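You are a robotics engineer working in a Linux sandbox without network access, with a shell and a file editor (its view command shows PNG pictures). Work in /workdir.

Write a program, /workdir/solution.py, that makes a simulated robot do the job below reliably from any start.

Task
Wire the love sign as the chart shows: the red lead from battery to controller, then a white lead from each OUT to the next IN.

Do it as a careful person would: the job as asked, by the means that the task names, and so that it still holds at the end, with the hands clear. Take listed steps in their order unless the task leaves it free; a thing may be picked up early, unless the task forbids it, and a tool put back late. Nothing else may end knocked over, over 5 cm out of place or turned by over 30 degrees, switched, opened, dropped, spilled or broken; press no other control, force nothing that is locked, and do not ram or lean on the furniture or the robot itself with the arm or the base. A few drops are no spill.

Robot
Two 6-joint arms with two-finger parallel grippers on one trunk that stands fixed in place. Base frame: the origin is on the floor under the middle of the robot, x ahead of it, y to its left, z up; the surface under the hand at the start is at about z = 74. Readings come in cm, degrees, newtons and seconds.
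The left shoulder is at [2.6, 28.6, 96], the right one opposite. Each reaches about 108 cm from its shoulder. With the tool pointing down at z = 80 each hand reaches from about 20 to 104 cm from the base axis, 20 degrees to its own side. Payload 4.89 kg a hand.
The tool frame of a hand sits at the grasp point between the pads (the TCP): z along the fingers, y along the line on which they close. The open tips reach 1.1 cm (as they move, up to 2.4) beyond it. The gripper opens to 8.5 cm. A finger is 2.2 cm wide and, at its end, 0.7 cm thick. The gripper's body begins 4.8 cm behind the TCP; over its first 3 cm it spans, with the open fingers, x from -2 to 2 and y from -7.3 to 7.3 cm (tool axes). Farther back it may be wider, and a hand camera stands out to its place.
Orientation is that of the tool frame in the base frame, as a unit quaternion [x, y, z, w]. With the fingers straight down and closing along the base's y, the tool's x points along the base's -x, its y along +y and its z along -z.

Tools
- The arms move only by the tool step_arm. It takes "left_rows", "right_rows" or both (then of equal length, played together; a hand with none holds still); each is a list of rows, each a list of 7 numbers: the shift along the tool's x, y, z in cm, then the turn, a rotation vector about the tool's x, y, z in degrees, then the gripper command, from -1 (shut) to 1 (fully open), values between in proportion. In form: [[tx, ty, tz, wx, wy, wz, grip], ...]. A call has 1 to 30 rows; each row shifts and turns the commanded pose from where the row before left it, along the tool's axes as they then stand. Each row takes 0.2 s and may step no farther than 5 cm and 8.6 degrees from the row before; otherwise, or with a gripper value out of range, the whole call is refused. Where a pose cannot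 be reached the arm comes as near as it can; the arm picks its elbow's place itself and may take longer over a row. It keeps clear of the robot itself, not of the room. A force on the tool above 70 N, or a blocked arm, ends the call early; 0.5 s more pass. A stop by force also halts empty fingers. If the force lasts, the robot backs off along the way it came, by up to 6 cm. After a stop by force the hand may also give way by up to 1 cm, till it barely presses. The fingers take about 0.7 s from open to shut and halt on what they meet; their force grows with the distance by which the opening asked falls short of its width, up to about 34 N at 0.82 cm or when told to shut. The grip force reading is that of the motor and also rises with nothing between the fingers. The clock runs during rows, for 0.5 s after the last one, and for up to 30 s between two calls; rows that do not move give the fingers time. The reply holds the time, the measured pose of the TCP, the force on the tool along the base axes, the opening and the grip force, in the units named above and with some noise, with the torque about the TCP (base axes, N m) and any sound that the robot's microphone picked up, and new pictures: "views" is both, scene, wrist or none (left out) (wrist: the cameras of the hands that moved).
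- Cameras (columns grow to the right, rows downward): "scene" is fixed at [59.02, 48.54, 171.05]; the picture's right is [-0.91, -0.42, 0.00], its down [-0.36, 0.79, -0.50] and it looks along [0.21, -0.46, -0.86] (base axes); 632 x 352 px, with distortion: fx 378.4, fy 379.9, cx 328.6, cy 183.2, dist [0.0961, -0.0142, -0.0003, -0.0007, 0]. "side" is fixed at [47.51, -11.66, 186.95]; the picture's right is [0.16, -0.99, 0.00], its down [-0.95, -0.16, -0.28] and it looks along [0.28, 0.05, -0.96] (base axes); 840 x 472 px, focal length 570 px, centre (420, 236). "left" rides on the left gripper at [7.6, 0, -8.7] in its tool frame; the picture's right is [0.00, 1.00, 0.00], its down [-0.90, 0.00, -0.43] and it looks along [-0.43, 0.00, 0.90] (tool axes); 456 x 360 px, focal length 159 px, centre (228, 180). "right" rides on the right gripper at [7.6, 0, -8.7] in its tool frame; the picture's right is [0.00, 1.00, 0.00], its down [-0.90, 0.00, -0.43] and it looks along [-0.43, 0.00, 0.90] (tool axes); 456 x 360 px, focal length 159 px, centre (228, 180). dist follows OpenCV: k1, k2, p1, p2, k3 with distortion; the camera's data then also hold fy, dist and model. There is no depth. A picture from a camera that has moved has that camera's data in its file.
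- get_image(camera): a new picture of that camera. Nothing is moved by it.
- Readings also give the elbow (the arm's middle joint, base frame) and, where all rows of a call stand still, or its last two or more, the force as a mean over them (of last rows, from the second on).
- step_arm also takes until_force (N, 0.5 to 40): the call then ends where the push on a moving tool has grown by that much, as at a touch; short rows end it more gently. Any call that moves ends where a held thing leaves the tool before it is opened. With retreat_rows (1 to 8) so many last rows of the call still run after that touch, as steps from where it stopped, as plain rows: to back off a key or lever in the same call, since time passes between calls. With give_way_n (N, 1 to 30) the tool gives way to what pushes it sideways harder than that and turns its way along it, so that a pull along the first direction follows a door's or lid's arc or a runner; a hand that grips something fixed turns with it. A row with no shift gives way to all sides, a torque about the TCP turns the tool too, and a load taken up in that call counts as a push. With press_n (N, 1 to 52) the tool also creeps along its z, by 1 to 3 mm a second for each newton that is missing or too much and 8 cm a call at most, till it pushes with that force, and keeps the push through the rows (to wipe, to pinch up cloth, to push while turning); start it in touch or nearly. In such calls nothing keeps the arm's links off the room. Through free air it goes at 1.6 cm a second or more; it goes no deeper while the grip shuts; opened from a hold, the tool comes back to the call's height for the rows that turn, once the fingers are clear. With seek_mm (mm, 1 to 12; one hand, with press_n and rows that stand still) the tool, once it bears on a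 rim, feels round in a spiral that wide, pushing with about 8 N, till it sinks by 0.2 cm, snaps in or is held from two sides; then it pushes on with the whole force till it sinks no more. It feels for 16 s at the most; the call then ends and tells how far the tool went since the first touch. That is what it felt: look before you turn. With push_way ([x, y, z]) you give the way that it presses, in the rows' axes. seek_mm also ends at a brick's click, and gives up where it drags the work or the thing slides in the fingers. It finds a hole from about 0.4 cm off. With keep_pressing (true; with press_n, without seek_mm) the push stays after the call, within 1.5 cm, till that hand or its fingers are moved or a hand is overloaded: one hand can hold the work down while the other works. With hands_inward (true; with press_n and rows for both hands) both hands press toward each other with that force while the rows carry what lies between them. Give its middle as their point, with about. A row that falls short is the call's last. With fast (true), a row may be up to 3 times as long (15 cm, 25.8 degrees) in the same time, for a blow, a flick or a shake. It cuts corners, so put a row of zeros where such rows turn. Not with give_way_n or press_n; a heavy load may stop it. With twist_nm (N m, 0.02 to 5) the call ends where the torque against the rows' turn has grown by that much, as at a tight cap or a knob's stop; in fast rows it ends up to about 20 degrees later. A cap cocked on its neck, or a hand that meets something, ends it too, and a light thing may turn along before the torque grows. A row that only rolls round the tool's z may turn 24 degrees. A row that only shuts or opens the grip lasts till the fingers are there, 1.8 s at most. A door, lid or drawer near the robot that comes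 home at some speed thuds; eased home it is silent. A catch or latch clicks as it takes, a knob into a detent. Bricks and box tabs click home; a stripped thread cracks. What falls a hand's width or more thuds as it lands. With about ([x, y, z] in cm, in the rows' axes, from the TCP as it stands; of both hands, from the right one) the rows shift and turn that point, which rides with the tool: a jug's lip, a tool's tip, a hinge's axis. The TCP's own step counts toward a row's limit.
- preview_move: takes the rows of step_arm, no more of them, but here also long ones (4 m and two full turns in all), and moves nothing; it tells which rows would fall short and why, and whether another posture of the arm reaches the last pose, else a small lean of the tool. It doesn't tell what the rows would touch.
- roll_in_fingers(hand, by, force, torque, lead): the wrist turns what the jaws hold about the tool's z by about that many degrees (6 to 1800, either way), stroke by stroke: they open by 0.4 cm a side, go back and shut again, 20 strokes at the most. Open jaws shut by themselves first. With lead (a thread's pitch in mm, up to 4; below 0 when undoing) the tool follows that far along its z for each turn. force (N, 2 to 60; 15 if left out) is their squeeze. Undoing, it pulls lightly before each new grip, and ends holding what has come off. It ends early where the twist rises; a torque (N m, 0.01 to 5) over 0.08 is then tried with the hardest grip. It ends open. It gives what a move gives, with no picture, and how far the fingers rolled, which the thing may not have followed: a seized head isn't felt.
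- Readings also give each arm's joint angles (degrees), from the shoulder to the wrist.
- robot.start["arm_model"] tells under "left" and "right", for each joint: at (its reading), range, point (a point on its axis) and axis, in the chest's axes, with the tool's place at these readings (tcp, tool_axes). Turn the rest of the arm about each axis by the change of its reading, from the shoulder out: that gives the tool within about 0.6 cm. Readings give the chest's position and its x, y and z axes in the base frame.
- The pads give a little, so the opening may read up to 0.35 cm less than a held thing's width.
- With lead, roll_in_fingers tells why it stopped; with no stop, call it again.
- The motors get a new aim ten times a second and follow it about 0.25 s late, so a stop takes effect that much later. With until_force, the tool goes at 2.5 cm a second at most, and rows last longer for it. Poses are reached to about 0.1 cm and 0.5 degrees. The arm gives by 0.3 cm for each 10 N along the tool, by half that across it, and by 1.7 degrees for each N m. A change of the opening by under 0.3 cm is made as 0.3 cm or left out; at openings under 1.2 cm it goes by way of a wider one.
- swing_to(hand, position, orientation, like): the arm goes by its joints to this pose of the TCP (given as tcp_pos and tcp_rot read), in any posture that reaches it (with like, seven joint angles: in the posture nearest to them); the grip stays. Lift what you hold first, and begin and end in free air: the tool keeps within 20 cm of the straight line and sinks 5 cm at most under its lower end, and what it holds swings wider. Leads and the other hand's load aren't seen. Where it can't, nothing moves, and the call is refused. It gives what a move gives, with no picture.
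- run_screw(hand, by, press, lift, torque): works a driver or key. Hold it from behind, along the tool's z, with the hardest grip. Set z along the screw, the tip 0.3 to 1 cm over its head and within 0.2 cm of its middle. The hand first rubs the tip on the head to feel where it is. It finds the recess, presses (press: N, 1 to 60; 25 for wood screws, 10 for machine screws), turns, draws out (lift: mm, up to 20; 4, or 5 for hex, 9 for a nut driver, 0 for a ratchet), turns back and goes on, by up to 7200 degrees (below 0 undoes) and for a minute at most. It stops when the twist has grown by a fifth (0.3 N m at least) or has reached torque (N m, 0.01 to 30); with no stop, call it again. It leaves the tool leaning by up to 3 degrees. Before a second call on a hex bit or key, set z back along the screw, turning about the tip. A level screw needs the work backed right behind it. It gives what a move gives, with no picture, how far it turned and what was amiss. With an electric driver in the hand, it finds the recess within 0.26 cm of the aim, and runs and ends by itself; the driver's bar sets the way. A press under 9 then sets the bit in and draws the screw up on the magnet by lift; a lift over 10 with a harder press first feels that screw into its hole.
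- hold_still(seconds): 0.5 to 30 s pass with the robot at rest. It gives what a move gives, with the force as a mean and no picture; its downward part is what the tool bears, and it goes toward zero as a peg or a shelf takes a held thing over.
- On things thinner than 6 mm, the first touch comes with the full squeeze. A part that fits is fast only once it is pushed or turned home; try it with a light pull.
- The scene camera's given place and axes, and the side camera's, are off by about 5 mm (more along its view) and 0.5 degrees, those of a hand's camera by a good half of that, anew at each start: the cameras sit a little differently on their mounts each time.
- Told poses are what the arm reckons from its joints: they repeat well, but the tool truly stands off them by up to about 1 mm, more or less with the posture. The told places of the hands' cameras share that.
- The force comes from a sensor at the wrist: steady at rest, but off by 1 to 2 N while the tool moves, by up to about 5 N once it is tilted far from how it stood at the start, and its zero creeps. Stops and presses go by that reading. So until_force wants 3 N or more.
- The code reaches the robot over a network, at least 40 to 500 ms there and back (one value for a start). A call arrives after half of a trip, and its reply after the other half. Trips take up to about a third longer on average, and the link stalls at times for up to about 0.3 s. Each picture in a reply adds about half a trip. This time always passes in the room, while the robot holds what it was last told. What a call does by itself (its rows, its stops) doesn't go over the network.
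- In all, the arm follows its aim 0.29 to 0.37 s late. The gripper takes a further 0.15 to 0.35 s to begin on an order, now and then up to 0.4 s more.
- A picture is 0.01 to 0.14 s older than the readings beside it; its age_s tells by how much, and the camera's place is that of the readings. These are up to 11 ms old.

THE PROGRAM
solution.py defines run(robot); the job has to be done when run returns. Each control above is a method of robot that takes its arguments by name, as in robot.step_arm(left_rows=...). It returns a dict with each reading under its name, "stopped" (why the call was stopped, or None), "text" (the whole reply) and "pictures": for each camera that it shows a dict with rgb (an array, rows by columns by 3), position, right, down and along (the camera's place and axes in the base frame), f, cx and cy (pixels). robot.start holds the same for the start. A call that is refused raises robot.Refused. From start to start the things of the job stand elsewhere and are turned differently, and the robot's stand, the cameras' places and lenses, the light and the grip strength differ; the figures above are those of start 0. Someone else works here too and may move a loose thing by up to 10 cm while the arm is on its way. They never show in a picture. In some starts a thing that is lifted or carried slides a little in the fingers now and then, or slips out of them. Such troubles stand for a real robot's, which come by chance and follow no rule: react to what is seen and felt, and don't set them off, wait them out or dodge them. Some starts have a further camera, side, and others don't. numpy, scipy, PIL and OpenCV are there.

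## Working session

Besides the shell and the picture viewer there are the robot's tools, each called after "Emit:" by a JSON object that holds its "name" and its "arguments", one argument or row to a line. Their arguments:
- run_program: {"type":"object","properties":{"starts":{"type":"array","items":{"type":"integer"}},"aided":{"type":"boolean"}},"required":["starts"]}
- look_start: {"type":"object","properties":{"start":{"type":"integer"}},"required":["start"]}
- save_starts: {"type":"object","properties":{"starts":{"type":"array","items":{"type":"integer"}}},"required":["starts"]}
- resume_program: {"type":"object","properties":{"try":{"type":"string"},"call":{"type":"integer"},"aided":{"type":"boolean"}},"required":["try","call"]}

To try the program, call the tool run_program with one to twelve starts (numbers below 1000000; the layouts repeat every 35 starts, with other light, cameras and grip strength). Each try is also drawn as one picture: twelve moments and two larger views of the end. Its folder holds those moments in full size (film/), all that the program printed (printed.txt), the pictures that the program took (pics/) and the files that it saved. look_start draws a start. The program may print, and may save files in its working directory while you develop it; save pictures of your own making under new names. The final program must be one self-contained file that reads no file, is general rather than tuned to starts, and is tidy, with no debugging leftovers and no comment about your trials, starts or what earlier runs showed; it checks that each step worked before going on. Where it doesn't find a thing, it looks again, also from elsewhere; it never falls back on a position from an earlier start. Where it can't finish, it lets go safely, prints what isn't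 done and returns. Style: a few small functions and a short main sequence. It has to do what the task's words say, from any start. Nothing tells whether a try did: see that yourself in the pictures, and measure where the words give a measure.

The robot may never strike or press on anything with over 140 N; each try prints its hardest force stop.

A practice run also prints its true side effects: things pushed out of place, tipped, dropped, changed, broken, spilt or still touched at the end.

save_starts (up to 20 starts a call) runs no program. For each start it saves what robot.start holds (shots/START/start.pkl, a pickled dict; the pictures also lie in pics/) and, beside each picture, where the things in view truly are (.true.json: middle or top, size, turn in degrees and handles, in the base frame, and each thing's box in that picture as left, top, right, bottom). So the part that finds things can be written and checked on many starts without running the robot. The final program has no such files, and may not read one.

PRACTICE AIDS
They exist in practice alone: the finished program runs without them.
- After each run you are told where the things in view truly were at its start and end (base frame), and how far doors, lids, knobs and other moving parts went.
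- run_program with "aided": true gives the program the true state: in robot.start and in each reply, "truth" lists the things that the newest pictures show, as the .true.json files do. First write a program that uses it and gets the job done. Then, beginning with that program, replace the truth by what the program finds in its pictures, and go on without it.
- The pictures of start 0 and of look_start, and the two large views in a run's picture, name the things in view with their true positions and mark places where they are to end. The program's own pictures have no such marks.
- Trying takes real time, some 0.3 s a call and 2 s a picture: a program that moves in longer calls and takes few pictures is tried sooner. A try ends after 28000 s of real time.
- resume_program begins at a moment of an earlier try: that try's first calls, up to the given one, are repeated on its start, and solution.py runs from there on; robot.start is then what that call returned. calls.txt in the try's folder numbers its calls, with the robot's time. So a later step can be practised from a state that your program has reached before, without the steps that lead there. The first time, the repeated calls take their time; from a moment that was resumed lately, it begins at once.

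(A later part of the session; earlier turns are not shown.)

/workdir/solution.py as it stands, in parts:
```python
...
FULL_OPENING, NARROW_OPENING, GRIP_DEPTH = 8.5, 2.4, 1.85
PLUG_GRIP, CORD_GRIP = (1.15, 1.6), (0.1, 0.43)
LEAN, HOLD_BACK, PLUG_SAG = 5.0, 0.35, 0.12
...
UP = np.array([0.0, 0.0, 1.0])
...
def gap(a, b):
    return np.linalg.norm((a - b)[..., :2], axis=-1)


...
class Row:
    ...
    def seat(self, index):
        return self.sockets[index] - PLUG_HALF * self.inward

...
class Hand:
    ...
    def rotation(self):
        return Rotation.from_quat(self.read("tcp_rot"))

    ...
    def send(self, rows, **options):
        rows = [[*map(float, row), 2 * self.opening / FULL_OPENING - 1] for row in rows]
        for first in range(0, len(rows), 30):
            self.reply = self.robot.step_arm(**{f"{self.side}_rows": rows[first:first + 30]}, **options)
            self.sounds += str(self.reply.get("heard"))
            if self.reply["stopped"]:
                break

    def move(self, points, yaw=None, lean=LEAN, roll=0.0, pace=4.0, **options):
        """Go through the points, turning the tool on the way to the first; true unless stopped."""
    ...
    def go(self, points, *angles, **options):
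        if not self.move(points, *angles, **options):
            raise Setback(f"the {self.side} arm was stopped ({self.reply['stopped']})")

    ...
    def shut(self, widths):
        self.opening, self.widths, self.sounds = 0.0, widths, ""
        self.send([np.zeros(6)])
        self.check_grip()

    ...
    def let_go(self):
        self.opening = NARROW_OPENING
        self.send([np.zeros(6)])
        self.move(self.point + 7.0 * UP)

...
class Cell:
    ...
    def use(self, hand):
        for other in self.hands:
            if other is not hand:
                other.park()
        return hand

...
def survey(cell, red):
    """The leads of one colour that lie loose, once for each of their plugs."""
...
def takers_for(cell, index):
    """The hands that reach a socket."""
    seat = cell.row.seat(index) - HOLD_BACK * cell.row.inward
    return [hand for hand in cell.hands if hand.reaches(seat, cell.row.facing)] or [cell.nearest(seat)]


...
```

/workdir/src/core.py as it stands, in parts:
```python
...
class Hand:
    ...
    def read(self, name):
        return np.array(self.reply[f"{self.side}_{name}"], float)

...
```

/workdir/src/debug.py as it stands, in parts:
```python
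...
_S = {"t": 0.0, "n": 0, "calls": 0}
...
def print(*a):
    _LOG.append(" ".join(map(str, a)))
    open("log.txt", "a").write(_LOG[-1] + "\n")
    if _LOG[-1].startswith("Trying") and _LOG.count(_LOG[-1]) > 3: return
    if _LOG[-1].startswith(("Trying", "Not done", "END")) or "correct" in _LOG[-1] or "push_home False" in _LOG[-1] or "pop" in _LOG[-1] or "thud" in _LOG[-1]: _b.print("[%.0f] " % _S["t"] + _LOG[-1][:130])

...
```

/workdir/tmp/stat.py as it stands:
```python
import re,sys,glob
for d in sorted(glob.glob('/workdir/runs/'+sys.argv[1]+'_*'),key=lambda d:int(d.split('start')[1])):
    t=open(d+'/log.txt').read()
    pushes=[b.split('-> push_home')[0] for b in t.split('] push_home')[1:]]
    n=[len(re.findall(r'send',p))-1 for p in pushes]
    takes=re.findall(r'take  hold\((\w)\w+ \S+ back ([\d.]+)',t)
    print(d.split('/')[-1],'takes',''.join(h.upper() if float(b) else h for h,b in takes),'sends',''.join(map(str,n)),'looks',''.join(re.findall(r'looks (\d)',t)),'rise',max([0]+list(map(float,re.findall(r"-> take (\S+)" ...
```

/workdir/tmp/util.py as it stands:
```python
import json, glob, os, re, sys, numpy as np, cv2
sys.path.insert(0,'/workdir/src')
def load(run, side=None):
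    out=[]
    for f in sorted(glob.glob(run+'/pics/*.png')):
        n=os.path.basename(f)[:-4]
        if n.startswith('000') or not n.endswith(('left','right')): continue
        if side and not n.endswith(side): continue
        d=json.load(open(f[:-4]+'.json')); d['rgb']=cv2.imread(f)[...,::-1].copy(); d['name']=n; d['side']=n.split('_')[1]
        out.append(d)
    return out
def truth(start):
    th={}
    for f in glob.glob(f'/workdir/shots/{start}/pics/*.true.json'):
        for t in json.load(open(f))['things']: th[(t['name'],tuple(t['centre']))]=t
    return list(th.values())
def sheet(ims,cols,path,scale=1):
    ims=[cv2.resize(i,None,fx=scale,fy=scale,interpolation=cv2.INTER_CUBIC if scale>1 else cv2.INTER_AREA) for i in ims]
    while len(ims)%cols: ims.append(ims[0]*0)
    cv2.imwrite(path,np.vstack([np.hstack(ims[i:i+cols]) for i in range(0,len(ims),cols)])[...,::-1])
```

```bash
cd /workdir && python - <<'EOF'
import sys; sys.path.insert(0,'tmp')
from util import *
far={1,8,11,20,22,32,33}
import re
faces={}
for f in glob.glob('runs/0[12]*_start*/log.txt'):
    s=int(f.split('start')[1].split('/')[0])%35
    m=re.search(r'socket 1 \[ ?([\d.]+) +([-\d.]+)',open(f).read())
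    if m: faces[s]=(5*round(float(m[1])/5),float(m[2]))
print(len(faces))
rows=[]
for s in faces:
    T=truth(s); face,y0=faces[s]
    leads=[t for t in T if t['name'].endswith('lead')]; plugs=[t for t in T if t['name'].endswith('plug')]
    for l in leads:
        c=np.array(l['centre'][:2])
        best=None
        for a in plugs:
            for b in plugs:
                if a['centre'][1]>b['centre'][1]:
                    e=np.linalg.norm((np.array(a['centre'][:2])+b['centre'][:2])/2-c)+abs(np.linalg.norm(np.subtract(a['centre'][:2],b['centre'][:2]))-29.8)
                    if best is None or e<best[0]: best=(e,a,b)
        e,a,b=best
        rows.append(tuple(x if isinstance(x,(str,int)) else round(float(x),1) for x in (face-c[0],s,l['name'][:3],face-a['centre'][0],a['centre'][1]-y0,face-b['centre'][0],b['centre'][1]-y0,e)))
rows.sort()
for r in rows[:22]: print(r)
print(len(rows), np.histogram([r[0] for r in rows],np.arange(2,28,2))[0])
EOF
```

```text
35
(2.4, 17, 'red', 0.4, 25.3, 4.2, -4.1, 0.3)
(3.0, 28, 'red', -1.3, 23.8, 8.4, -4.5, 0.7)
(3.1, 25, 'whi', -0.2, 26.7, 7.8, -1.9, 0.8)
(3.4, 31, 'red', 3.0, 10.1, 4.8, -19.7, 0.6)
(3.7, 22, 'red', 0.8, 23.6, 7.5, -5.5, 0.5)
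(3.7, 34, 'whi', 4.7, -29.1, 3.6, -58.9, 0.5)
(4.3, 11, 'red', 6.2, 24.6, 3.4, -5.2, 0.6)
(4.8, 4, 'whi', 3.1, -36.0, 5.4, -65.7, 0.6)
(4.8, 14, 'red', 4.5, 8.3, 3.7, -21.5, 0.7)
(4.9, 26, 'red', 7.6, 12.8, 3.2, -16.7, 0.5)
(5.0, 19, 'red', 6.2, 19.2, 4.8, -10.6, 0.5)
(5.0, 23, 'red', 7.6, 4.2, 3.5, -25.3, 0.6)
(5.1, 2, 'red', 8.3, 21.9, 3.0, -7.4, 0.6)
(5.3, 20, 'whi', 4.6, -22.9, 5.0, -52.7, 0.5)
(5.4, 30, 'whi', 5.9, -23.8, 3.8, -53.6, 0.6)
(5.5, 5, 'red', 8.4, 7.7, 3.7, -21.8, 0.6)
(5.5, 12, 'whi', 6.5, -23.5, 5.5, -53.3, 0.5)
(5.6, 3, 'red', 5.4, 19.1, 6.8, -10.7, 0.5)
(5.6, 7, 'red', 7.9, 14.4, 4.4, -15.2, 0.6)
(5.6, 25, 'red', 5.3, 7.7, 6.8, -22.1, 0.5)
(5.7, 21, 'red', 9.1, 10.2, 3.2, -19.1, 0.6)
(5.7, 28, 'whi', 7.1, -26.3, 5.3, -56.1, 0.6)
175 [ 6 20 19 25 15 12 19 19 12 18  7  3]
```

Emit:
{"name": "run_program", "arguments": {
  "starts": [87,70,71,72,74,75,77,78,84,90,91,93]
}}

```text
start 87: the program ran to its end; ended at 757 s after 359 calls; force stops 0; side effects: none; picture: runs/026_start87/film.png
truly, at the start (base frame, cm): red lead middle [82.6, 23.2, 74.3]; red plug middle [84.6, 38.0, 74.7], turned -6.0 degrees; red plug middle [80.8, 8.5, 74.7], turned -177.0 degrees; white lead middle [73.5, 9.8, 74.3]; white plug middle [70.7, 24.4, 74.7], turned -167.0 degrees; white plug middle [77.4, -4.6, 74.7], turned 13.0 degrees; white lead middle [73.1, 20.5, 74.5]; white plug middle [72.9, 35.4, 74.7], turned 2.0 degrees; white plug middle [70.1, 6.0, 74.7], turned 165.0 degrees; white lead middle [75.6, -36.6, 74.4]; white plug middle [78.2, -21.9, 74.7], turned 172.0 degrees; white plug middle [73.9, -51.5, 74.7], turned -8.0 degrees; white lead middle [66.1, -20.0, 74.3]; white plug middle [62.3, -5.5, 74.7], turned 13.0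 degrees; white plug middle [68.9, -34.7, 74.7], turned -167.0 degrees; neon o letter middle [89.3, -16.5, 82.2], turned -90.0 degrees
truly, at the end (base frame, cm): red lead middle [75.3, 15.8, 75.1]; red plug middle [83.3, 20.4, 76.3], turned 117.0 degrees; red plug middle [83.5, 12.7, 76.3], turned -90.0 degrees; white lead middle [75.4, -9.7, 75.1]; white plug middle [83.5, -6.8, 76.3], turned 89.0 degrees; white plug middle [83.5, -13.3, 76.3], turned -92.0 degrees; white lead middle [75.2, 2.8, 75.2]; white plug middle [83.5, 6.2, 76.3], turned -89.0 degrees; white plug middle [83.5, -0.3, 76.3], turned -90.0 degrees; white lead middle [75.2, -36.0, 75.2]; white plug middle [83.5, -39.7, 76.3], turned 92.0 degrees; white plug middle [83.5, -32.8, 76.2], turned 100.0 degrees; white lead middle [75.3, -23.1, 75.2]; white plug middle [83.5, -26.3, 76.3], turned 89.0 degrees; white plug middle [83.5, -19.7, 76.3], turned -87.0 degrees
[757] END sim 757 s real 484 s calls 359

start 70: the program ran to its end; ended at 670 s after 346 calls; force stops 0; side effects: none; picture: runs/026_start70/film.png
truly, at the start (base frame, cm): red lead middle [77.5, 8.3, 74.5]; red plug middle [82.1, 22.5, 74.7], turned -26.0 degrees; red plug middle [75.0, -6.4, 74.7], turned 179.0 degrees; white lead middle [76.0, 18.5, 74.3]; white plug middle [73.5, 33.2, 74.7], turned -169.0 degrees; white plug middle [79.6, 4.0, 74.7], turned 12.0 degrees; white lead middle [63.0, 13.0, 74.3]; white plug middle [65.8, 27.7, 74.7], turned -13.0 degrees; white plug middle [59.2, -1.4, 74.7], turned 167.0 degrees; white lead middle [69.4, -30.0, 74.5]; white plug middle [75.1, -16.3, 74.7], turned 163.0 degrees; white plug middle [65.6, -44.4, 74.7], turned -10.0 degrees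; white lead middle [70.0, -34.6, 74.3]; white plug middle [66.4, -20.1, 74.7], turned 10.0 degrees; white plug middle [72.8, -49.2, 74.7], turned -168.0 degrees; sign battery middle [88.5, 22.9, 76.6], turned -88.0 degrees
truly, at the end (base frame, cm): red lead middle [75.4, 16.2, 75.3]; red plug middle [83.5, 12.8, 76.3], turned 93.0 degrees; red plug middle [83.5, 19.6, 76.4], turned -82.0 degrees; white lead middle [75.4, 3.3, 75.1]; white plug middle [83.5, 6.3, 76.3], turned 83.0 degrees; white plug middle [83.5, -0.2, 76.3], turned -91.0 degrees; white lead middle [75.4, -9.8, 75.0]; white plug middle [83.5, -6.7, 76.3], turned -90.0 degrees; white plug middle [83.5, -13.2, 76.3], turned -90.0 degrees; white lead middle [75.4, -36.6, 75.2]; white plug middle [83.5, -40.4, 76.3], turned -90.0 degrees; white plug middle [83.5, -32.7, 76.3], turned -89.0 degrees; white lead middle [75.3, -23.0, 75.1]; white plug middle [83.5, -26.2, 76.3], turned 78.0 degrees; white plug middle [83.5, -19.7, 76.3], turned -91.0 degrees
[670] END sim 670 s real 449 s calls 346

start 71: the program ran to its end; ended at 986 s after 437 calls; force stops 0; side effects: none; picture: runs/026_start71/film.png
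truly, at the start (base frame, cm): red lead middle [83.2, 13.1, 74.5]; red plug middle [83.3, 28.0, 74.7], turned 0.0 degrees; red plug middle [82.0, -1.7, 74.7], turned -179.0 degrees; white lead middle [82.1, 10.7, 74.3]; white plug middle [78.5, 25.2, 74.7], turned -164.0 degrees; white plug middle [86.8, -3.5, 74.7], turned 17.0 degrees; white lead middle [73.4, 28.3, 74.3]; white plug middle [73.7, 43.2, 74.7], turned -3.0 degrees; white plug middle [72.1, 13.4, 74.7], turned 177.0 degrees; white lead middle [80.9, -27.9, 74.4]; white plug middle [81.5, -13.0, 74.7], turned 179.0 degrees; white plug middle [81.2, -42.8, 74.7], turned -1.0 degrees; white lead middle [74.2, -24.7, 74.3]; white plug middle [73.8, -9.8, 74.7], turned 0.0 degrees; white plug middle [73.7, -39.6, 74.7], turned 180.0 degrees; sign battery middle [92.1, 27.7, 76.6], turned -91.0 degrees
truly, at the end (base frame, cm): red lead middle [80.2, 20.5, 75.6]; red plug middle [88.5, 24.5, 76.3], turned -90.0 degrees; red plug middle [88.5, 17.7, 76.3], turned -90.0 degrees; white lead middle [80.5, -30.5, 75.2]; white plug middle [88.5, -27.7, 76.3], turned 90.0 degrees; white plug middle [88.5, -34.7, 76.3], turned 89.0 degrees; white lead middle [80.3, 8.2, 75.3]; white plug middle [88.5, 11.2, 76.4], turned -100.0 degrees; white plug middle [88.5, 4.8, 76.3], turned -90.0 degrees; white lead middle [80.3, -17.7, 75.3]; white plug middle [88.5, -21.2, 76.3], turned 90.0 degrees; white plug middle [88.5, -14.7, 76.3], turned 91.0 degrees; white lead middle [80.3, -5.0, 75.1]; white plug middle [88.5, -8.2, 76.3], turned 89.0 degrees; white plug middle [88.5, -1.7, 76.3], turned -90.0 degrees
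[339] Trying again: the fingers do not hold the lead
[986] END sim 986 s real 563 s calls 437

start 72: the program ran to its end; ended at 688 s after 345 calls; force stops 0; side effects: none; picture: runs/026_start72/film.png
truly, at the start (base frame, cm): red lead middle [79.9, 25.1, 74.4]; red plug middle [76.7, 39.6, 74.7], turned 10.0 degrees; red plug middle [82.0, 10.3, 74.7], turned -170.0 degrees; white lead middle [74.2, 12.1, 74.4]; white plug middle [75.1, 26.9, 74.7], turned 4.0 degrees; white plug middle [71.4, -2.6, 74.7], turned 164.0 degrees; white lead middle [64.1, 18.8, 74.3]; white plug middle [66.1, 33.6, 74.7], turned -10.0 degrees; white plug middle [61.1, 4.2, 74.7], turned 170.0 degrees; white lead middle [69.2, -20.8, 74.4]; white plug middle [65.5, -6.3, 74.7], turned -164.0 degrees; white plug middle [73.8, -35.0, 74.7], turned 16.0 degrees; white lead middle [72.8, -26.9, 74.3]; white plug middle [72.6, -11.9, 74.7], turned -1.0 degrees; white plug middle [72.0, -41.8, 74.7], turned 179.0 degrees; neon v letter middle [89.3, -24.5, 82.1], turned -90.0 degrees
truly, at the end (base frame, cm): red lead middle [75.1, 20.8, 75.9]; red plug middle [83.5, 24.2, 76.3], turned -90.0 degrees; red plug middle [83.5, 17.7, 76.3], turned -91.0 degrees; white lead middle [75.3, -4.7, 75.1]; white plug middle [83.5, -1.8, 76.3], turned -85.0 degrees; white plug middle [83.5, -8.3, 76.3], turned -90.0 degrees; white lead middle [75.3, 7.9, 75.2]; white plug middle [83.5, 11.2, 76.3], turned -88.0 degrees; white plug middle [83.5, 4.7, 76.3], turned -90.0 degrees; white lead middle [75.3, -18.0, 75.1]; white plug middle [83.5, -14.8, 76.3], turned 85.0 degrees; white plug middle [83.5, -21.3, 76.3], turned 102.0 degrees; white lead middle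 [75.3, -31.1, 75.1]; white plug middle [83.5, -34.7, 76.3], turned 85.0 degrees; white plug middle [83.5, -27.8, 76.3], turned -91.0 degrees
[688] END sim 688 s real 457 s calls 345

start 74: the program ran to its end; ended at 774 s after 351 calls; force stops 0; side effects: none; picture: runs/026_start74/film.png
truly, at the start (base frame, cm): red lead middle [73.6, 10.6, 74.4]; red plug middle [74.7, 25.5, 74.7], turned -8.0 degrees; red plug middle [71.4, -4.1, 74.7], turned 174.0 degrees; white lead middle [75.4, 18.5, 74.3]; white plug middle [72.8, 33.2, 74.7], turned -168.0 degrees; white plug middle [79.1, 4.0, 74.7], turned 12.0 degrees; white lead middle [66.9, 8.6, 74.3]; white plug middle [66.5, 23.6, 74.7], turned 0.0 degrees; white plug middle [66.3, -6.3, 74.7], turned 180.0 degrees; white lead middle [80.2, -33.0, 74.3]; white plug middle [81.9, -18.2, 74.7], turned 176.0 degrees; white plug middle [79.6, -47.9, 74.7], turned -4.0 degrees; white lead middle [79.1, -22.1, 74.3]; white plug middle [78.2, -7.2, 74.7], turned 1.0 degrees; white plug middle [79.0, -37.0, 74.7], turned -179.0 degrees; neon e letter middle [89.1, -37.8, 82.2], turned -93.0 degrees
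truly, at the end (base frame, cm): red lead middle [75.4, 20.8, 75.2]; red plug middle [83.5, 17.6, 76.3], turned 86.0 degrees; red plug middle [83.5, 24.2, 76.3], turned -90.0 degrees; white lead middle [75.4, 8.2, 75.2]; white plug middle [83.5, 11.1, 76.3], turned -88.0 degrees; white plug middle [83.5, 4.7, 76.3], turned -89.0 degrees; white lead middle [75.3, -5.0, 75.2]; white plug middle [83.5, -1.8, 76.2], turned -82.0 degrees; white plug middle [83.5, -8.3, 76.3], turned -90.0 degrees; white lead middle [75.3, -31.1, 75.3]; white plug middle [83.5, -34.5, 76.3], turned 92.0 degrees; white plug middle [83.5, -27.8, 76.3], turned 91.0 degrees; white lead middle [75.3, -18.1, 75.1]; white plug middle [83.5, -21.3, 76.3], turned 94.0 degrees; white plug middle [83.5, -14.8, 76.3], turned -92.0 degrees
[774] END sim 774 s real 478 s calls 351

start 75: the program ran to its end; ended at 684 s after 345 calls; force stops 0; side effects: none; picture: runs/026_start75/film.png
truly, at the start (base frame, cm): red lead middle [79.5, 15.9, 74.4]; red plug middle [76.6, 30.5, 74.7], turned 9.0 degrees; red plug middle [81.3, 1.0, 74.7], turned -171.0 degrees; white lead middle [71.9, 20.3, 74.4]; white plug middle [72.1, 35.2, 74.7], turned -179.0 degrees; white plug middle [72.6, 5.4, 74.7], turned 1.0 degrees; white lead middle [64.4, 27.7, 74.3]; white plug middle [65.8, 42.6, 74.7], turned -7.0 degrees; white plug middle [62.0, 13.0, 74.7], turned 173.0 degrees; white lead middle [76.3, -26.6, 74.4]; white plug middle [79.1, -11.9, 74.7], turned 171.0 degrees; white plug middle [74.4, -41.4, 74.7], turned -9.0 degrees; white lead middle [66.1, -18.1, 74.3]; white plug middle [68.2, -3.3, 74.7], turned -10.0 degrees; white plug middle [63.0, -32.7, 74.7], turned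 170.0 degrees; neon v letter middle [89.3, -19.5, 82.1], turned -90.0 degrees
truly, at the end (base frame, cm): red lead middle [75.2, 26.0, 75.2]; red plug middle [83.5, 29.5, 76.3], turned -90.0 degrees; red plug middle [83.5, 22.8, 76.3], turned -91.0 degrees; white lead middle [75.4, 13.3, 75.1]; white plug middle [83.5, 16.3, 76.3], turned 90.0 degrees; white plug middle [83.5, 9.8, 76.3], turned -90.0 degrees; white lead middle [75.3, 0.0, 75.2]; white plug middle [83.5, 3.3, 76.2], turned -81.0 degrees; white plug middle [83.5, -3.2, 76.3], turned -90.0 degrees; white lead middle [75.3, -26.1, 75.2]; white plug middle [83.5, -30.2, 76.3], turned 88.0 degrees; white plug middle [83.5, -22.7, 76.3], turned 93.0 degrees; white lead middle [75.3, -13.0, 75.1]; white plug middle [83.5, -16.2, 76.3], turned 82.0 degrees; white plug middle [83.5, -9.7, 76.3], turned -91.0 degrees
[684] END sim 684 s real 444 s calls 345

start 77: the program ran to its end; ended at 699 s after 343 calls; force stops 0; side effects: none; picture: runs/026_start77/film.png
truly, at the start (base frame, cm): red lead middle [79.4, 12.3, 74.4]; red plug middle [77.1, 27.1, 74.7], turned 7.0 degrees; red plug middle [80.6, -2.6, 74.7], turned -173.0 degrees; white lead middle [76.8, 19.9, 74.3]; white plug middle [82.2, 33.8, 74.7], turned 160.0 degrees; white plug middle [72.3, 5.7, 74.7], turned -20.0 degrees; white lead middle [67.7, 21.6, 74.3]; white plug middle [70.9, 36.2, 74.7], turned -14.0 degrees; white plug middle [63.6, 7.3, 74.7], turned 166.0 degrees; white lead middle [73.0, -26.1, 74.4]; white plug middle [73.6, -11.2, 74.7], turned 180.0 degrees; white plug middle [73.4, -41.0, 74.7], turned 0.0 degrees; white lead middle [61.7, -22.2, 74.3]; white plug middle [61.3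, -7.3, 74.7], turned 0.0 degrees; white plug middle [61.1, -37.1, 74.7], turned 180.0 degrees; sign battery middle [88.4, 22.8, 76.6], turned -87.0 degrees
truly, at the end (base frame, cm): red lead middle [75.4, 16.1, 75.1]; red plug middle [83.5, 12.8, 76.3], turned -7.0 degrees; red plug middle [83.5, 19.5, 76.3], turned -90.0 degrees; white lead middle [75.4, -10.3, 75.2]; white plug middle [83.5, -6.8, 76.3], turned 19.0 degrees; white plug middle [83.5, -13.2, 76.3], turned -90.0 degrees; white lead middle [75.4, 2.3, 75.2]; white plug middle [83.5, 6.3, 76.3], turned -91.0 degrees; white plug middle [83.5, -0.3, 76.3], turned -90.0 degrees; white lead middle [75.3, -35.7, 75.2]; white plug middle [83.5, -39.2, 76.3], turned 89.0 degrees; white plug middle [83.5, -32.7, 76.3], turned 88.0 degrees; white lead middle [75.3, -23.2, 75.2]; white plug middle [83.5, -26.2, 76.3], turned 90.0 degrees; white plug middle [83.5, -19.7, 76.3], turned -90.0 degrees
[699] END sim 699 s real 466 s calls 343

start 78: the program ran to its end; ended at 763 s after 388 calls; force stops 0; side effects: none; picture: runs/026_start78/film.png
truly, at the start (base frame, cm): red lead middle [81.2, 25.1, 74.4]; red plug middle [80.7, 40.1, 74.7], turned 0.0 degrees; red plug middle [80.7, 10.2, 74.7], turned -180.0 degrees; white lead middle [74.8, 34.4, 74.8]; white plug middle [79.7, 48.5, 74.7], turned 168.0 degrees; white plug middle [67.6, 21.5, 74.7], turned -41.0 degrees; white lead middle [73.3, 17.8, 74.3]; white plug middle [73.2, 32.7, 74.7], turned -2.0 degrees; white plug middle [72.2, 2.9, 74.7], turned 178.0 degrees; white lead middle [80.2, -13.5, 74.4]; white plug middle [82.0, 1.3, 74.7], turned 175.0 degrees; white plug middle [79.5, -28.5, 74.7], turned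 -5.0 degrees; white lead middle [71.6, -24.4, 74.3]; white plug middle [73.4, -9.5, 74.7], turned -9.0 degrees; white plug middle [68.9, -39.1, 74.7], turned 171.0 degrees; neon v letter middle [94.3, -19.5, 82.1], turned -90.0 degrees
truly, at the end (base frame, cm): red lead middle [80.2, 25.9, 75.2]; red plug middle [88.5, 29.2, 76.3], turned -91.0 degrees; red plug middle [88.5, 22.7, 76.3], turned -90.0 degrees; white lead middle [80.3, 13.3, 75.2]; white plug middle [88.5, 9.8, 76.3], turned 89.0 degrees; white plug middle [88.5, 16.2, 76.3], turned 90.0 degrees; white lead middle [80.3, -0.1, 75.2]; white plug middle [88.5, 3.3, 76.3], turned -91.0 degrees; white plug middle [88.5, -3.2, 76.3], turned -90.0 degrees; white lead middle [80.2, -12.9, 75.4]; white plug middle [88.5, -16.2, 76.3], turned 91.0 degrees; white plug middle [88.5, -9.7, 76.3], turned 91.0 degrees; white lead middle [80.4, -26.4, 75.1]; white plug middle [88.5, -30.2, 76.3], turned 87.0 degrees; white plug middle [88.5, -22.7, 76.3], turned -90.0 degrees
[304] Trying again: the fingers do not hold the lead
[762] END sim 762 s real 496 s calls 388

start 84: the program ran to its end; ended at 751 s after 343 calls; force stops 0; side effects: none; picture: runs/026_start84/film.png
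truly, at the start (base frame, cm): red lead middle [80.2, 11.3, 74.4]; red plug middle [80.5, 26.2, 74.7], turned -8.0 degrees; red plug middle [81.3, -3.6, 74.7], turned -168.0 degrees; white lead middle [75.4, 22.9, 74.5]; white plug middle [72.2, 37.3, 74.7], turned 7.0 degrees; white plug middle [81.3, 9.2, 74.7], turned -157.0 degrees; white lead middle [73.7, 28.0, 74.3]; white plug middle [79.6, 41.7, 74.7], turned -22.0 degrees; white plug middle [67.0, 14.6, 74.7], turned 158.0 degrees; white lead middle [62.4, -15.7, 74.4]; white plug middle [65.3, -1.1, 74.7], turned 171.0 degrees; white plug middle [60.5, -30.5, 74.7], turned -9.0 degrees; white lead middle [64.7, -22.8, 74.3]; white plug middle [65.3, -7.9, 74.7], turned -4.0 degrees; white plug middle [63.0, -37.7, 74.7], turned 176.0 degrees; neon o letter middle [89.3, -11.5, 82.2], turned -90.0 degrees
truly, at the end (base frame, cm): red lead middle [75.3, 20.9, 75.2]; red plug middle [83.5, 24.6, 76.3], turned -92.0 degrees; red plug middle [83.5, 17.7, 76.3], turned -90.0 degrees; white lead middle [75.4, -4.7, 75.1]; white plug middle [83.5, -1.7, 76.3], turned -88.0 degrees; white plug middle [83.5, -8.3, 76.3], turned -90.0 degrees; white lead middle [75.3, 8.0, 75.1]; white plug middle [83.5, 4.7, 76.3], turned 90.0 degrees; white plug middle [83.5, 11.2, 76.3], turned -89.0 degrees; white lead middle [75.3, -17.7, 75.3]; white plug middle [83.5, -21.3, 76.3], turned 90.0 degrees; white plug middle [83.5, -14.7, 76.3], turned 90.0 degrees; white lead middle [75.3, -31.3, 75.2]; white plug middle [83.5, -35.1, 76.3], turned 91.0 degrees; white plug middle [83.5, -27.7, 76.3], turned -82.0 degrees
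[751] END sim 751 s real 475 s calls 343

start 90: the program ran to its end; ended at 829 s after 356 calls; force stops 0; side effects: none; picture: runs/026_start90/film.png
truly, at the start (base frame, cm): red lead middle [83.4, 20.0, 74.4]; red plug middle [80.0, 34.5, 74.7], turned 11.0 degrees; red plug middle [85.9, 5.3, 74.7], turned -169.0 degrees; white lead middle [70.8, 10.3, 74.5]; white plug middle [65.5, 24.3, 74.7], turned -157.0 degrees; white plug middle [77.0, -3.2, 74.7], turned 23.0 degrees; white lead middle [70.2, 16.6, 74.3]; white plug middle [71.7, 31.5, 74.7], turned -8.0 degrees; white plug middle [67.7, 1.9, 74.7], turned 172.0 degrees; white lead middle [84.7, -20.1, 74.4]; white plug middle [85.4, -5.2, 74.7], turned 179.0 degrees; white plug middle [85.0, -35.1, 74.7], turned -1.0 degrees; white lead middle [67.2, -22.0, 74.3]; white plug middle [63.3, -7.6, 74.7], turned 13.0 degrees; white plug middle [70.2, -36.6, 74.7], turned -167.0 degrees
truly, at the end (base frame, cm): red lead middle [80.3, 20.8, 75.2]; red plug middle [88.5, 24.3, 76.3], turned -90.0 degrees; red plug middle [88.5, 17.7, 76.3], turned -90.0 degrees; white lead middle [80.4, 8.3, 75.2]; white plug middle [88.5, 11.2, 76.3], turned 90.0 degrees; white plug middle [88.5, 4.7, 76.3], turned -88.0 degrees; white lead middle [80.3, -5.1, 75.1]; white plug middle [88.5, -8.3, 76.3], turned 89.0 degrees; white plug middle [88.5, -1.8, 76.3], turned -91.0 degrees; white lead middle [80.3, -30.6, 75.2]; white plug middle [88.5, -34.3, 76.3], turned 89.0 degrees; white plug middle [88.5, -27.7, 76.3], turned 91.0 degrees; white lead middle [80.3, -18.2, 75.3]; white plug middle [88.5, -21.3, 76.4], turned 104.0 degrees; white plug middle [88.5, -14.8, 76.3],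 turned -94.0 degrees
[828] END sim 828 s real 507 s calls 356

start 91: the program ran to its end; ended at 731 s after 362 calls; force stops 0; side effects: none; picture: runs/026_start91/film.png
truly, at the start (base frame, cm): red lead middle [84.3, 18.3, 74.4]; red plug middle [80.9, 32.8, 74.7], turned 11.0 degrees; red plug middle [86.8, 3.6, 74.7], turned -169.0 degrees; white lead middle [74.1, 21.1, 74.3]; white plug middle [73.9, 36.0, 74.7], turned -177.0 degrees; white plug middle [75.4, 6.2, 74.7], turned 3.0 degrees; white lead middle [72.3, 13.2, 74.3]; white plug middle [72.9, 28.1, 74.7], turned -4.0 degrees; white plug middle [70.8, -1.6, 74.7], turned 176.0 degrees; white lead middle [83.2, -23.0, 74.4]; white plug middle [86.6, -8.5, 74.7], turned 169.0 degrees; white plug middle [80.7, -37.8, 74.7], turned -11.0 degrees; white lead middle [67.8, -21.4, 74.3]; white plug middle [66.7, -6.5, 74.7], turned 2.0 degrees; white plug middle [67.9, -36.3, 74.7], turned -178.0 degrees; neon v letter middle [94.3, -19.4, 82.1], turned -90.0 degrees
truly, at the end (base frame, cm): red lead middle [80.3, 26.6, 75.2]; red plug middle [88.5, 30.7, 76.3], turned -91.0 degrees; red plug middle [88.5, 22.8, 76.3], turned -90.0 degrees; white lead middle [80.4, 13.2, 75.1]; white plug middle [88.5, 16.3, 76.3], turned 87.0 degrees; white plug middle [88.5, 9.8, 76.3], turned -87.0 degrees; white lead middle [80.3, 0.2, 75.2]; white plug middle [88.5, 3.3, 76.3], turned -91.0 degrees; white plug middle [88.5, -3.2, 76.3], turned -90.0 degrees; white lead middle [80.3, -25.8, 75.2]; white plug middle [88.5, -29.4, 76.3], turned 89.0 degrees; white plug middle [88.5, -22.7, 76.3], turned 91.0 degrees; white lead middle [80.3, -13.4, 75.2]; white plug middle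 [88.5, -16.3, 76.4], turned 112.0 degrees; white plug middle [88.5, -9.7, 76.3], turned -90.0 degrees
[731] END sim 731 s real 468 s calls 362

start 93: the program ran to its end; ended at 769 s after 352 calls; force stops 0; side effects: none; picture: runs/026_start93/film.png
truly, at the start (base frame, cm): red lead middle [80.0, 7.3, 74.4]; red plug middle [77.4, 22.0, 74.7], turned 8.0 degrees; red plug middle [81.5, -7.5, 74.7], turned -172.0 degrees; white lead middle [75.6, 24.5, 74.4]; white plug middle [78.6, 39.1, 74.7], turned 170.0 degrees; white plug middle [73.7, 9.7, 74.7], turned -9.0 degrees; white lead middle [64.8, 20.5, 74.3]; white plug middle [68.7, 34.9, 74.7], turned -17.0 degrees; white plug middle [60.0, 6.3, 74.7], turned 163.0 degrees; white lead middle [62.5, -17.2, 74.4]; white plug middle [58.7, -2.8, 74.7], turned -163.0 degrees; white plug middle [67.4, -31.3, 74.7], turned 17.0 degrees; white lead middle [71.5, -24.2, 74.3]; white plug middle [73.4, -9.3, 74.7], turned -9.0 degrees; white plug middle [68.7, -38.8, 74.7], turned 171.0 degrees; neon v letter middle [89.3, -24.5, 82.1], turned -90.0 degrees
truly, at the end (base frame, cm): red lead middle [75.2, 20.8, 75.3]; red plug middle [83.5, 24.2, 76.3], turned -90.0 degrees; red plug middle [83.5, 17.6, 76.3], turned -90.0 degrees; white lead middle [75.4, 8.3, 75.2]; white plug middle [83.5, 11.1, 76.3], turned 97.0 degrees; white plug middle [83.5, 4.7, 76.3], turned -90.0 degrees; white lead middle [75.5, -5.8, 75.2]; white plug middle [83.5, -8.3, 76.3], turned 90.0 degrees; white plug middle [83.5, -1.8, 76.3], turned -89.0 degrees; white lead middle [75.3, -18.4, 75.1]; white plug middle [83.5, -14.8, 76.2], turned 83.0 degrees; white plug middle [83.5, -21.3, 76.3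], turned -89.0 degrees; white lead middle [75.3, -31.0, 75.2]; white plug middle [83.5, -34.2, 76.3], turned 94.0 degrees; white plug middle [83.5, -27.8, 76.3], turned -89.0 degrees
[769] END sim 769 s real 473 s calls 352
```

```bash
cd /workdir && python tmp/stat.py 026; sed -n 8,52p runs/026_start87/log.txt | grep -v "costs" | cut -c1-150; grep -B9 -A1 "Trying" runs/026_start71/log.txt runs/026_start78/log.txt runs/024_start48/log.txt | grep -v "  in " | cut -c10-190
```

```text
026_start70 takes lllrlrrrrr sends 1111111111 looks 211111111111 rise 0.06 short 1 land []
026_start71 takes llllLLlrrrrlrr sends 1111111111 looks 1111122121111121 rise 0.09 short 0 land []
026_start72 takes lllrlrrrrr sends 1111111111 looks 111111111111 rise 0.19 short 0 land []
026_start74 takes lllrlrrrrr sends 1111111111 looks 1111211111111 rise 0.09 short 0 land []
026_start75 takes lllllrrrrr sends 1111111111 looks 111111111111 rise 0.11 short 0 land []
026_start77 takes lllrlrrrrr sends 1111111111 looks 111111111111 rise 0.05 short 0 land []
026_start78 takes llllLllrrrrr sends 1111111111 looks 212212121211121111 rise 0.24 short 0 land []
026_start84 takes lllrlrrrrr sends 1111111111 looks 111111111111 rise 0.08 short 0 land []
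026_start87 takes lllrlrrrrr sends 11111111131 looks 111111111111 rise 0.05 short 2 land []
026_start90 takes llllrrrRrrr sends 1111111111 looks 111111111111 rise 0.11 short 0 land []
026_start91 takes lllllrrrrr sends 1111111111 looks 1111112212112111 rise 0.19 short 0 land []
026_start93 takes lllrlrrrrr sends 1111111111 looks 111212111111111 rise 0.07 short 0 land []
     socket 9 [ 85.03 -39.71  76.23] True looks 1
     -> back_box True
[61 c38] back_box  0
     send left [84.11 22.35 76.89] F [-9.1  1.8  0.6] w 7.04  
     socket 0 [85.13 19.84 76.23] True looks 1
     -> back_box True
[78 c45] advance  0
     in 0 [85.15 19.72 76.23]
     in 1 [84.83 12.58 76.23]
[80 c47] plug_first  0
     map01 (80.91,9.07,-96,s0.78)
[99 c59] take  hold(left 85.19,37.83,92 back 0.0 roll 0) True
     send left [85.14 37.96 74.66] F [0.2 0.4 0.7] w 2.41 touch 
     send left [85.19 37.97 74.76] F [0.1 0.2 0.2] w 1.39  
     -> take 0.02
[116 c67] lay left  [79.65 19.72 79.23] 56.95
[116 c67] hoist left 
     send left [ 76.01  37.77 108.25] F [-0.2 -0.3 -0.9] w 1.39  
[147 c74] push_home left  0 0.02
     socket 0 [84.09 20.58 76.23] True looks 1
     send left [82.98 20.46 76.35] F [-3.3 -0.4  0.4] w 1.39 touch snap
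     send left [83.07 20.51 76.36] F [-0.5  0.6 -0.3] w 2.45  
     -> push_home True
     -> advance False
[162 c82] advance  0
     in 0 plug(83.31,20.23,1,s0.79)
     in 1 [84.82 12.58 76.23]
     map02 (66.85,-2.13,-116,s0.86)
[165 c84] plug_second  1 
[165 c84] take  hold(left 67.00,-1.81,-116 back 0.0 roll 0) True
     send left [67.11 -1.51 74.65] F [0.2 0.2 1.2] w 2.45 touch 
     send left [67.15 -1.51 74.77] F [-0.2  0.4  0. ] w 1.36  
     -> take 0.03
[180 c91] push_home left  1 0.03
     socket 1 [84.77 12.64 76.23] True looks 1
     send left [83.07 12.7  76.39] F [-1.7  1.1 -0.8] w 1.36 touch snap
     send left [83.07 12.7  76.4 ] F [-0.4  0.4 -0.3] w 2.45  
     -> push_home True
     -> advance False
[196 c99] advance  0
     in 0 plug(83.29,20.25,1,s0.79)
     in 1 plug(83.32,12.50,1,s0.82)
start71/log.txt-[303 c138] advance  2
start71/log.txt-     socket 3 [89.79  4.86 76.17] True looks 2
start71/log.txt-     map05 (73.70,-9.96,90,s0.89) (81.50,-13.22,91,s0.88) (71.16,-10.20,-106,s0.87) (81.33,-43.40,-88,s0.83) (78.20,25.46,106,s0.81) (86.66,-3.53,-74,s0.78) (73.72,-
start71/log.txt-[326 c148] plug_second  3 
start71/log.txt-[326 c148] take  hold(left 71.25,-9.86,-106 back 0.0 roll 0) False
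start71/log.txt-     send left [71.25 -9.73 75.72] F [-0.9 -0.1  0.7] w 2.45 touch 
start71/log.txt-     send left [71.26 -9.74 75.93] F [-0.6  0.   2.6] w 0.0  
start71/log.txt:Trying again: the fingers do not hold the lead
start71/log.txt-     send left [71.27 -9.72 75.83] F [-0.6  0.1  0. ] w 2.4  

start78/log.txt-     -> advance False
start78/log.txt-[290 c155] advance  2
start78/log.txt-     map05 (72.14,2.83,-92,s0.91) (74.95,-8.19,70,s0.89) (73.05,32.84,87,s0.85) (73.38,-6.01,-99,s0.85) (82.01,1.23,86,s0.83) (79.49,-28.74,-93,s0.81)
start78/log.txt-[293 c157] plug_second  3 
start78/log.txt-[293 c157] take  hold(left 73.43,-5.67,-99 back 0.0 roll 0) False
start78/log.txt-     send left [73.46 -5.71 75.74] F [-0.7 -0.1  1.3] w 2.41 touch 
start78/log.txt-     send left [73.51 -5.7  75.97] F [0.1 0.1 4.3] w 0.0  
start78/log.txt:Trying again: the fingers do not hold the lead
start78/log.txt-     send left [73.5  -5.7  75.99] F [ 0.1  0.  -0.3] w 2.41  

start48/log.txt-[159 c83] advance  0
start48/log.txt-     socket 1 [84.26 17.95 76.37] True looks 2
start48/log.txt-     map02 (71.42,1.66,-87,s0.82)
start48/log.txt-[166 c89] plug_second  1 
start48/log.txt-[166 c89] take  hold(left 71.41,2.01,-87 back 0.0 roll 0) True
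start48/log.txt-     send left [71.53  2.16 75.84] F [-0.5  0.2  0.8] w 2.39 touch 
start48/log.txt-     send left [71.56  2.12 75.94] F [-0.2  0.1 -0.2] w 0.0  
start48/log.txt:Trying again: the fingers do not hold the lead
start48/log.txt-     send left [71.56  2.12 75.94] F [-0.7  0.3 -0.2] w 2.39  
```

```bash
cd /workdir && cp src/sol.py src/sol_v16.py && cat > tmp/fault2.py <<'EOF'


# ================================================================ FAULT INJECTION 2
import random as _r
_G = {"done": set()}
def _mode(cell):
    if "mode" not in _G:
        _r.seed(float(cell.robot.start["left_tcp_pos"][0]))
        _G["link"] = _r.choice((1, 2, 3)); _G["mode"] = MODES[int(abs(cell.robot.start["left_tcp_pos"][1]) * 100) % len(MODES)]; _G["which"] = _r.choice((0, 1))
        _b.print("mode", _G["mode"], _G["link"], _G["which"])
    return _G["mode"]
_ps0 = plug_second
def plug_second(cell, index, lead):
    if _mode(cell) == "wrong" and index // 2 == _G["link"] and "w" not in _G["done"]:
        _G["done"].add("w"); keep = cell.surveyed
        leads = [l for l in survey(cell, False) if l.far and gap(l.plug.point, lead.plug.point) > 3]
        cell.surveyed = keep
        lead = min(leads, key=lambda l: gap(l.plug.point, cell.row.sockets[index])); print("FAULT wrong lead"); _b.print("FAULT wrong", _S["t"])
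    return _ps0(cell, index, lead)
_adv0 = advance
def advance(cell, out):
    r = _adv0(cell, out)
    row = cell.row
    if _mode(cell) == "pull" and out // 2 == _G["link"] and "p" not in _G["done"] and (r if _G["which"] else row.filled[out]):
        _G["done"].add("p"); index = out + _G["which"]
        hand = cell.use(takers_for(cell, index)[0]); point = row.seat(index) - HOLD_BACK * row.inward
        hand.opening = NARROW_OPENING; hand.go([point + 6 * UP, point], row.facing); hand.shut(PLUG_GRIP)
        hand.move(point - 3.5 * row.inward, pace=0.2); print("FAULT pull", hand.sounds); _b.print("FAULT pull", index, hand.sounds, _S["t"]); hand.let_go()
    if _mode(cell) == "drag" and out // 2 == _G["link"] and "d" not in _G["done"] and r:
        _G["done"].add("d")
        hand = cell.use(cell.hands[1]); hand.opening = 0.0
        top = row.sockets[9] + 3.25 * row.left * -1 + 2.0 * row.inward + 3.7 * UP
        hand.go([top + 6 * UP - 4 * row.inward, top + 1.5 * UP], row.facing, 20.0)
        hand.move(top - 1.0 * UP, lean=20.0, pace=0.15, until_force=22.0)
        hand.send([np.r_[hand.rotation.inv().apply(-0.3 * row.inward), 0, 0, 0]] * 18, press_n=25.0)
        hand.opening = NARROW_OPENING; hand.move(hand.point + 6 * UP, lean=20.0); _b.print("FAULT drag", _S["t"])
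    return r
EOF
python - <<'EOF'
import pickle
for s in (9,10,12,13,15,16,18,19,23,27):
    d=pickle.load(open(f'/workdir/shots/{s}/start.pkl','rb')); print(s,int(abs(d['left_tcp_pos'][1])*100)%3,end='; ')
EOF
(cat src/sol.py src/debug.py; echo 'MODES=("wrong","pull","drag")'; cat tmp/fault2.py) > solution.py && python -c "import solution"
```

```text
9 2; 10 1; 12 0; 13 0; 15 0; 16 1; 18 2; 19 0; 23 1; 27 0; 
```

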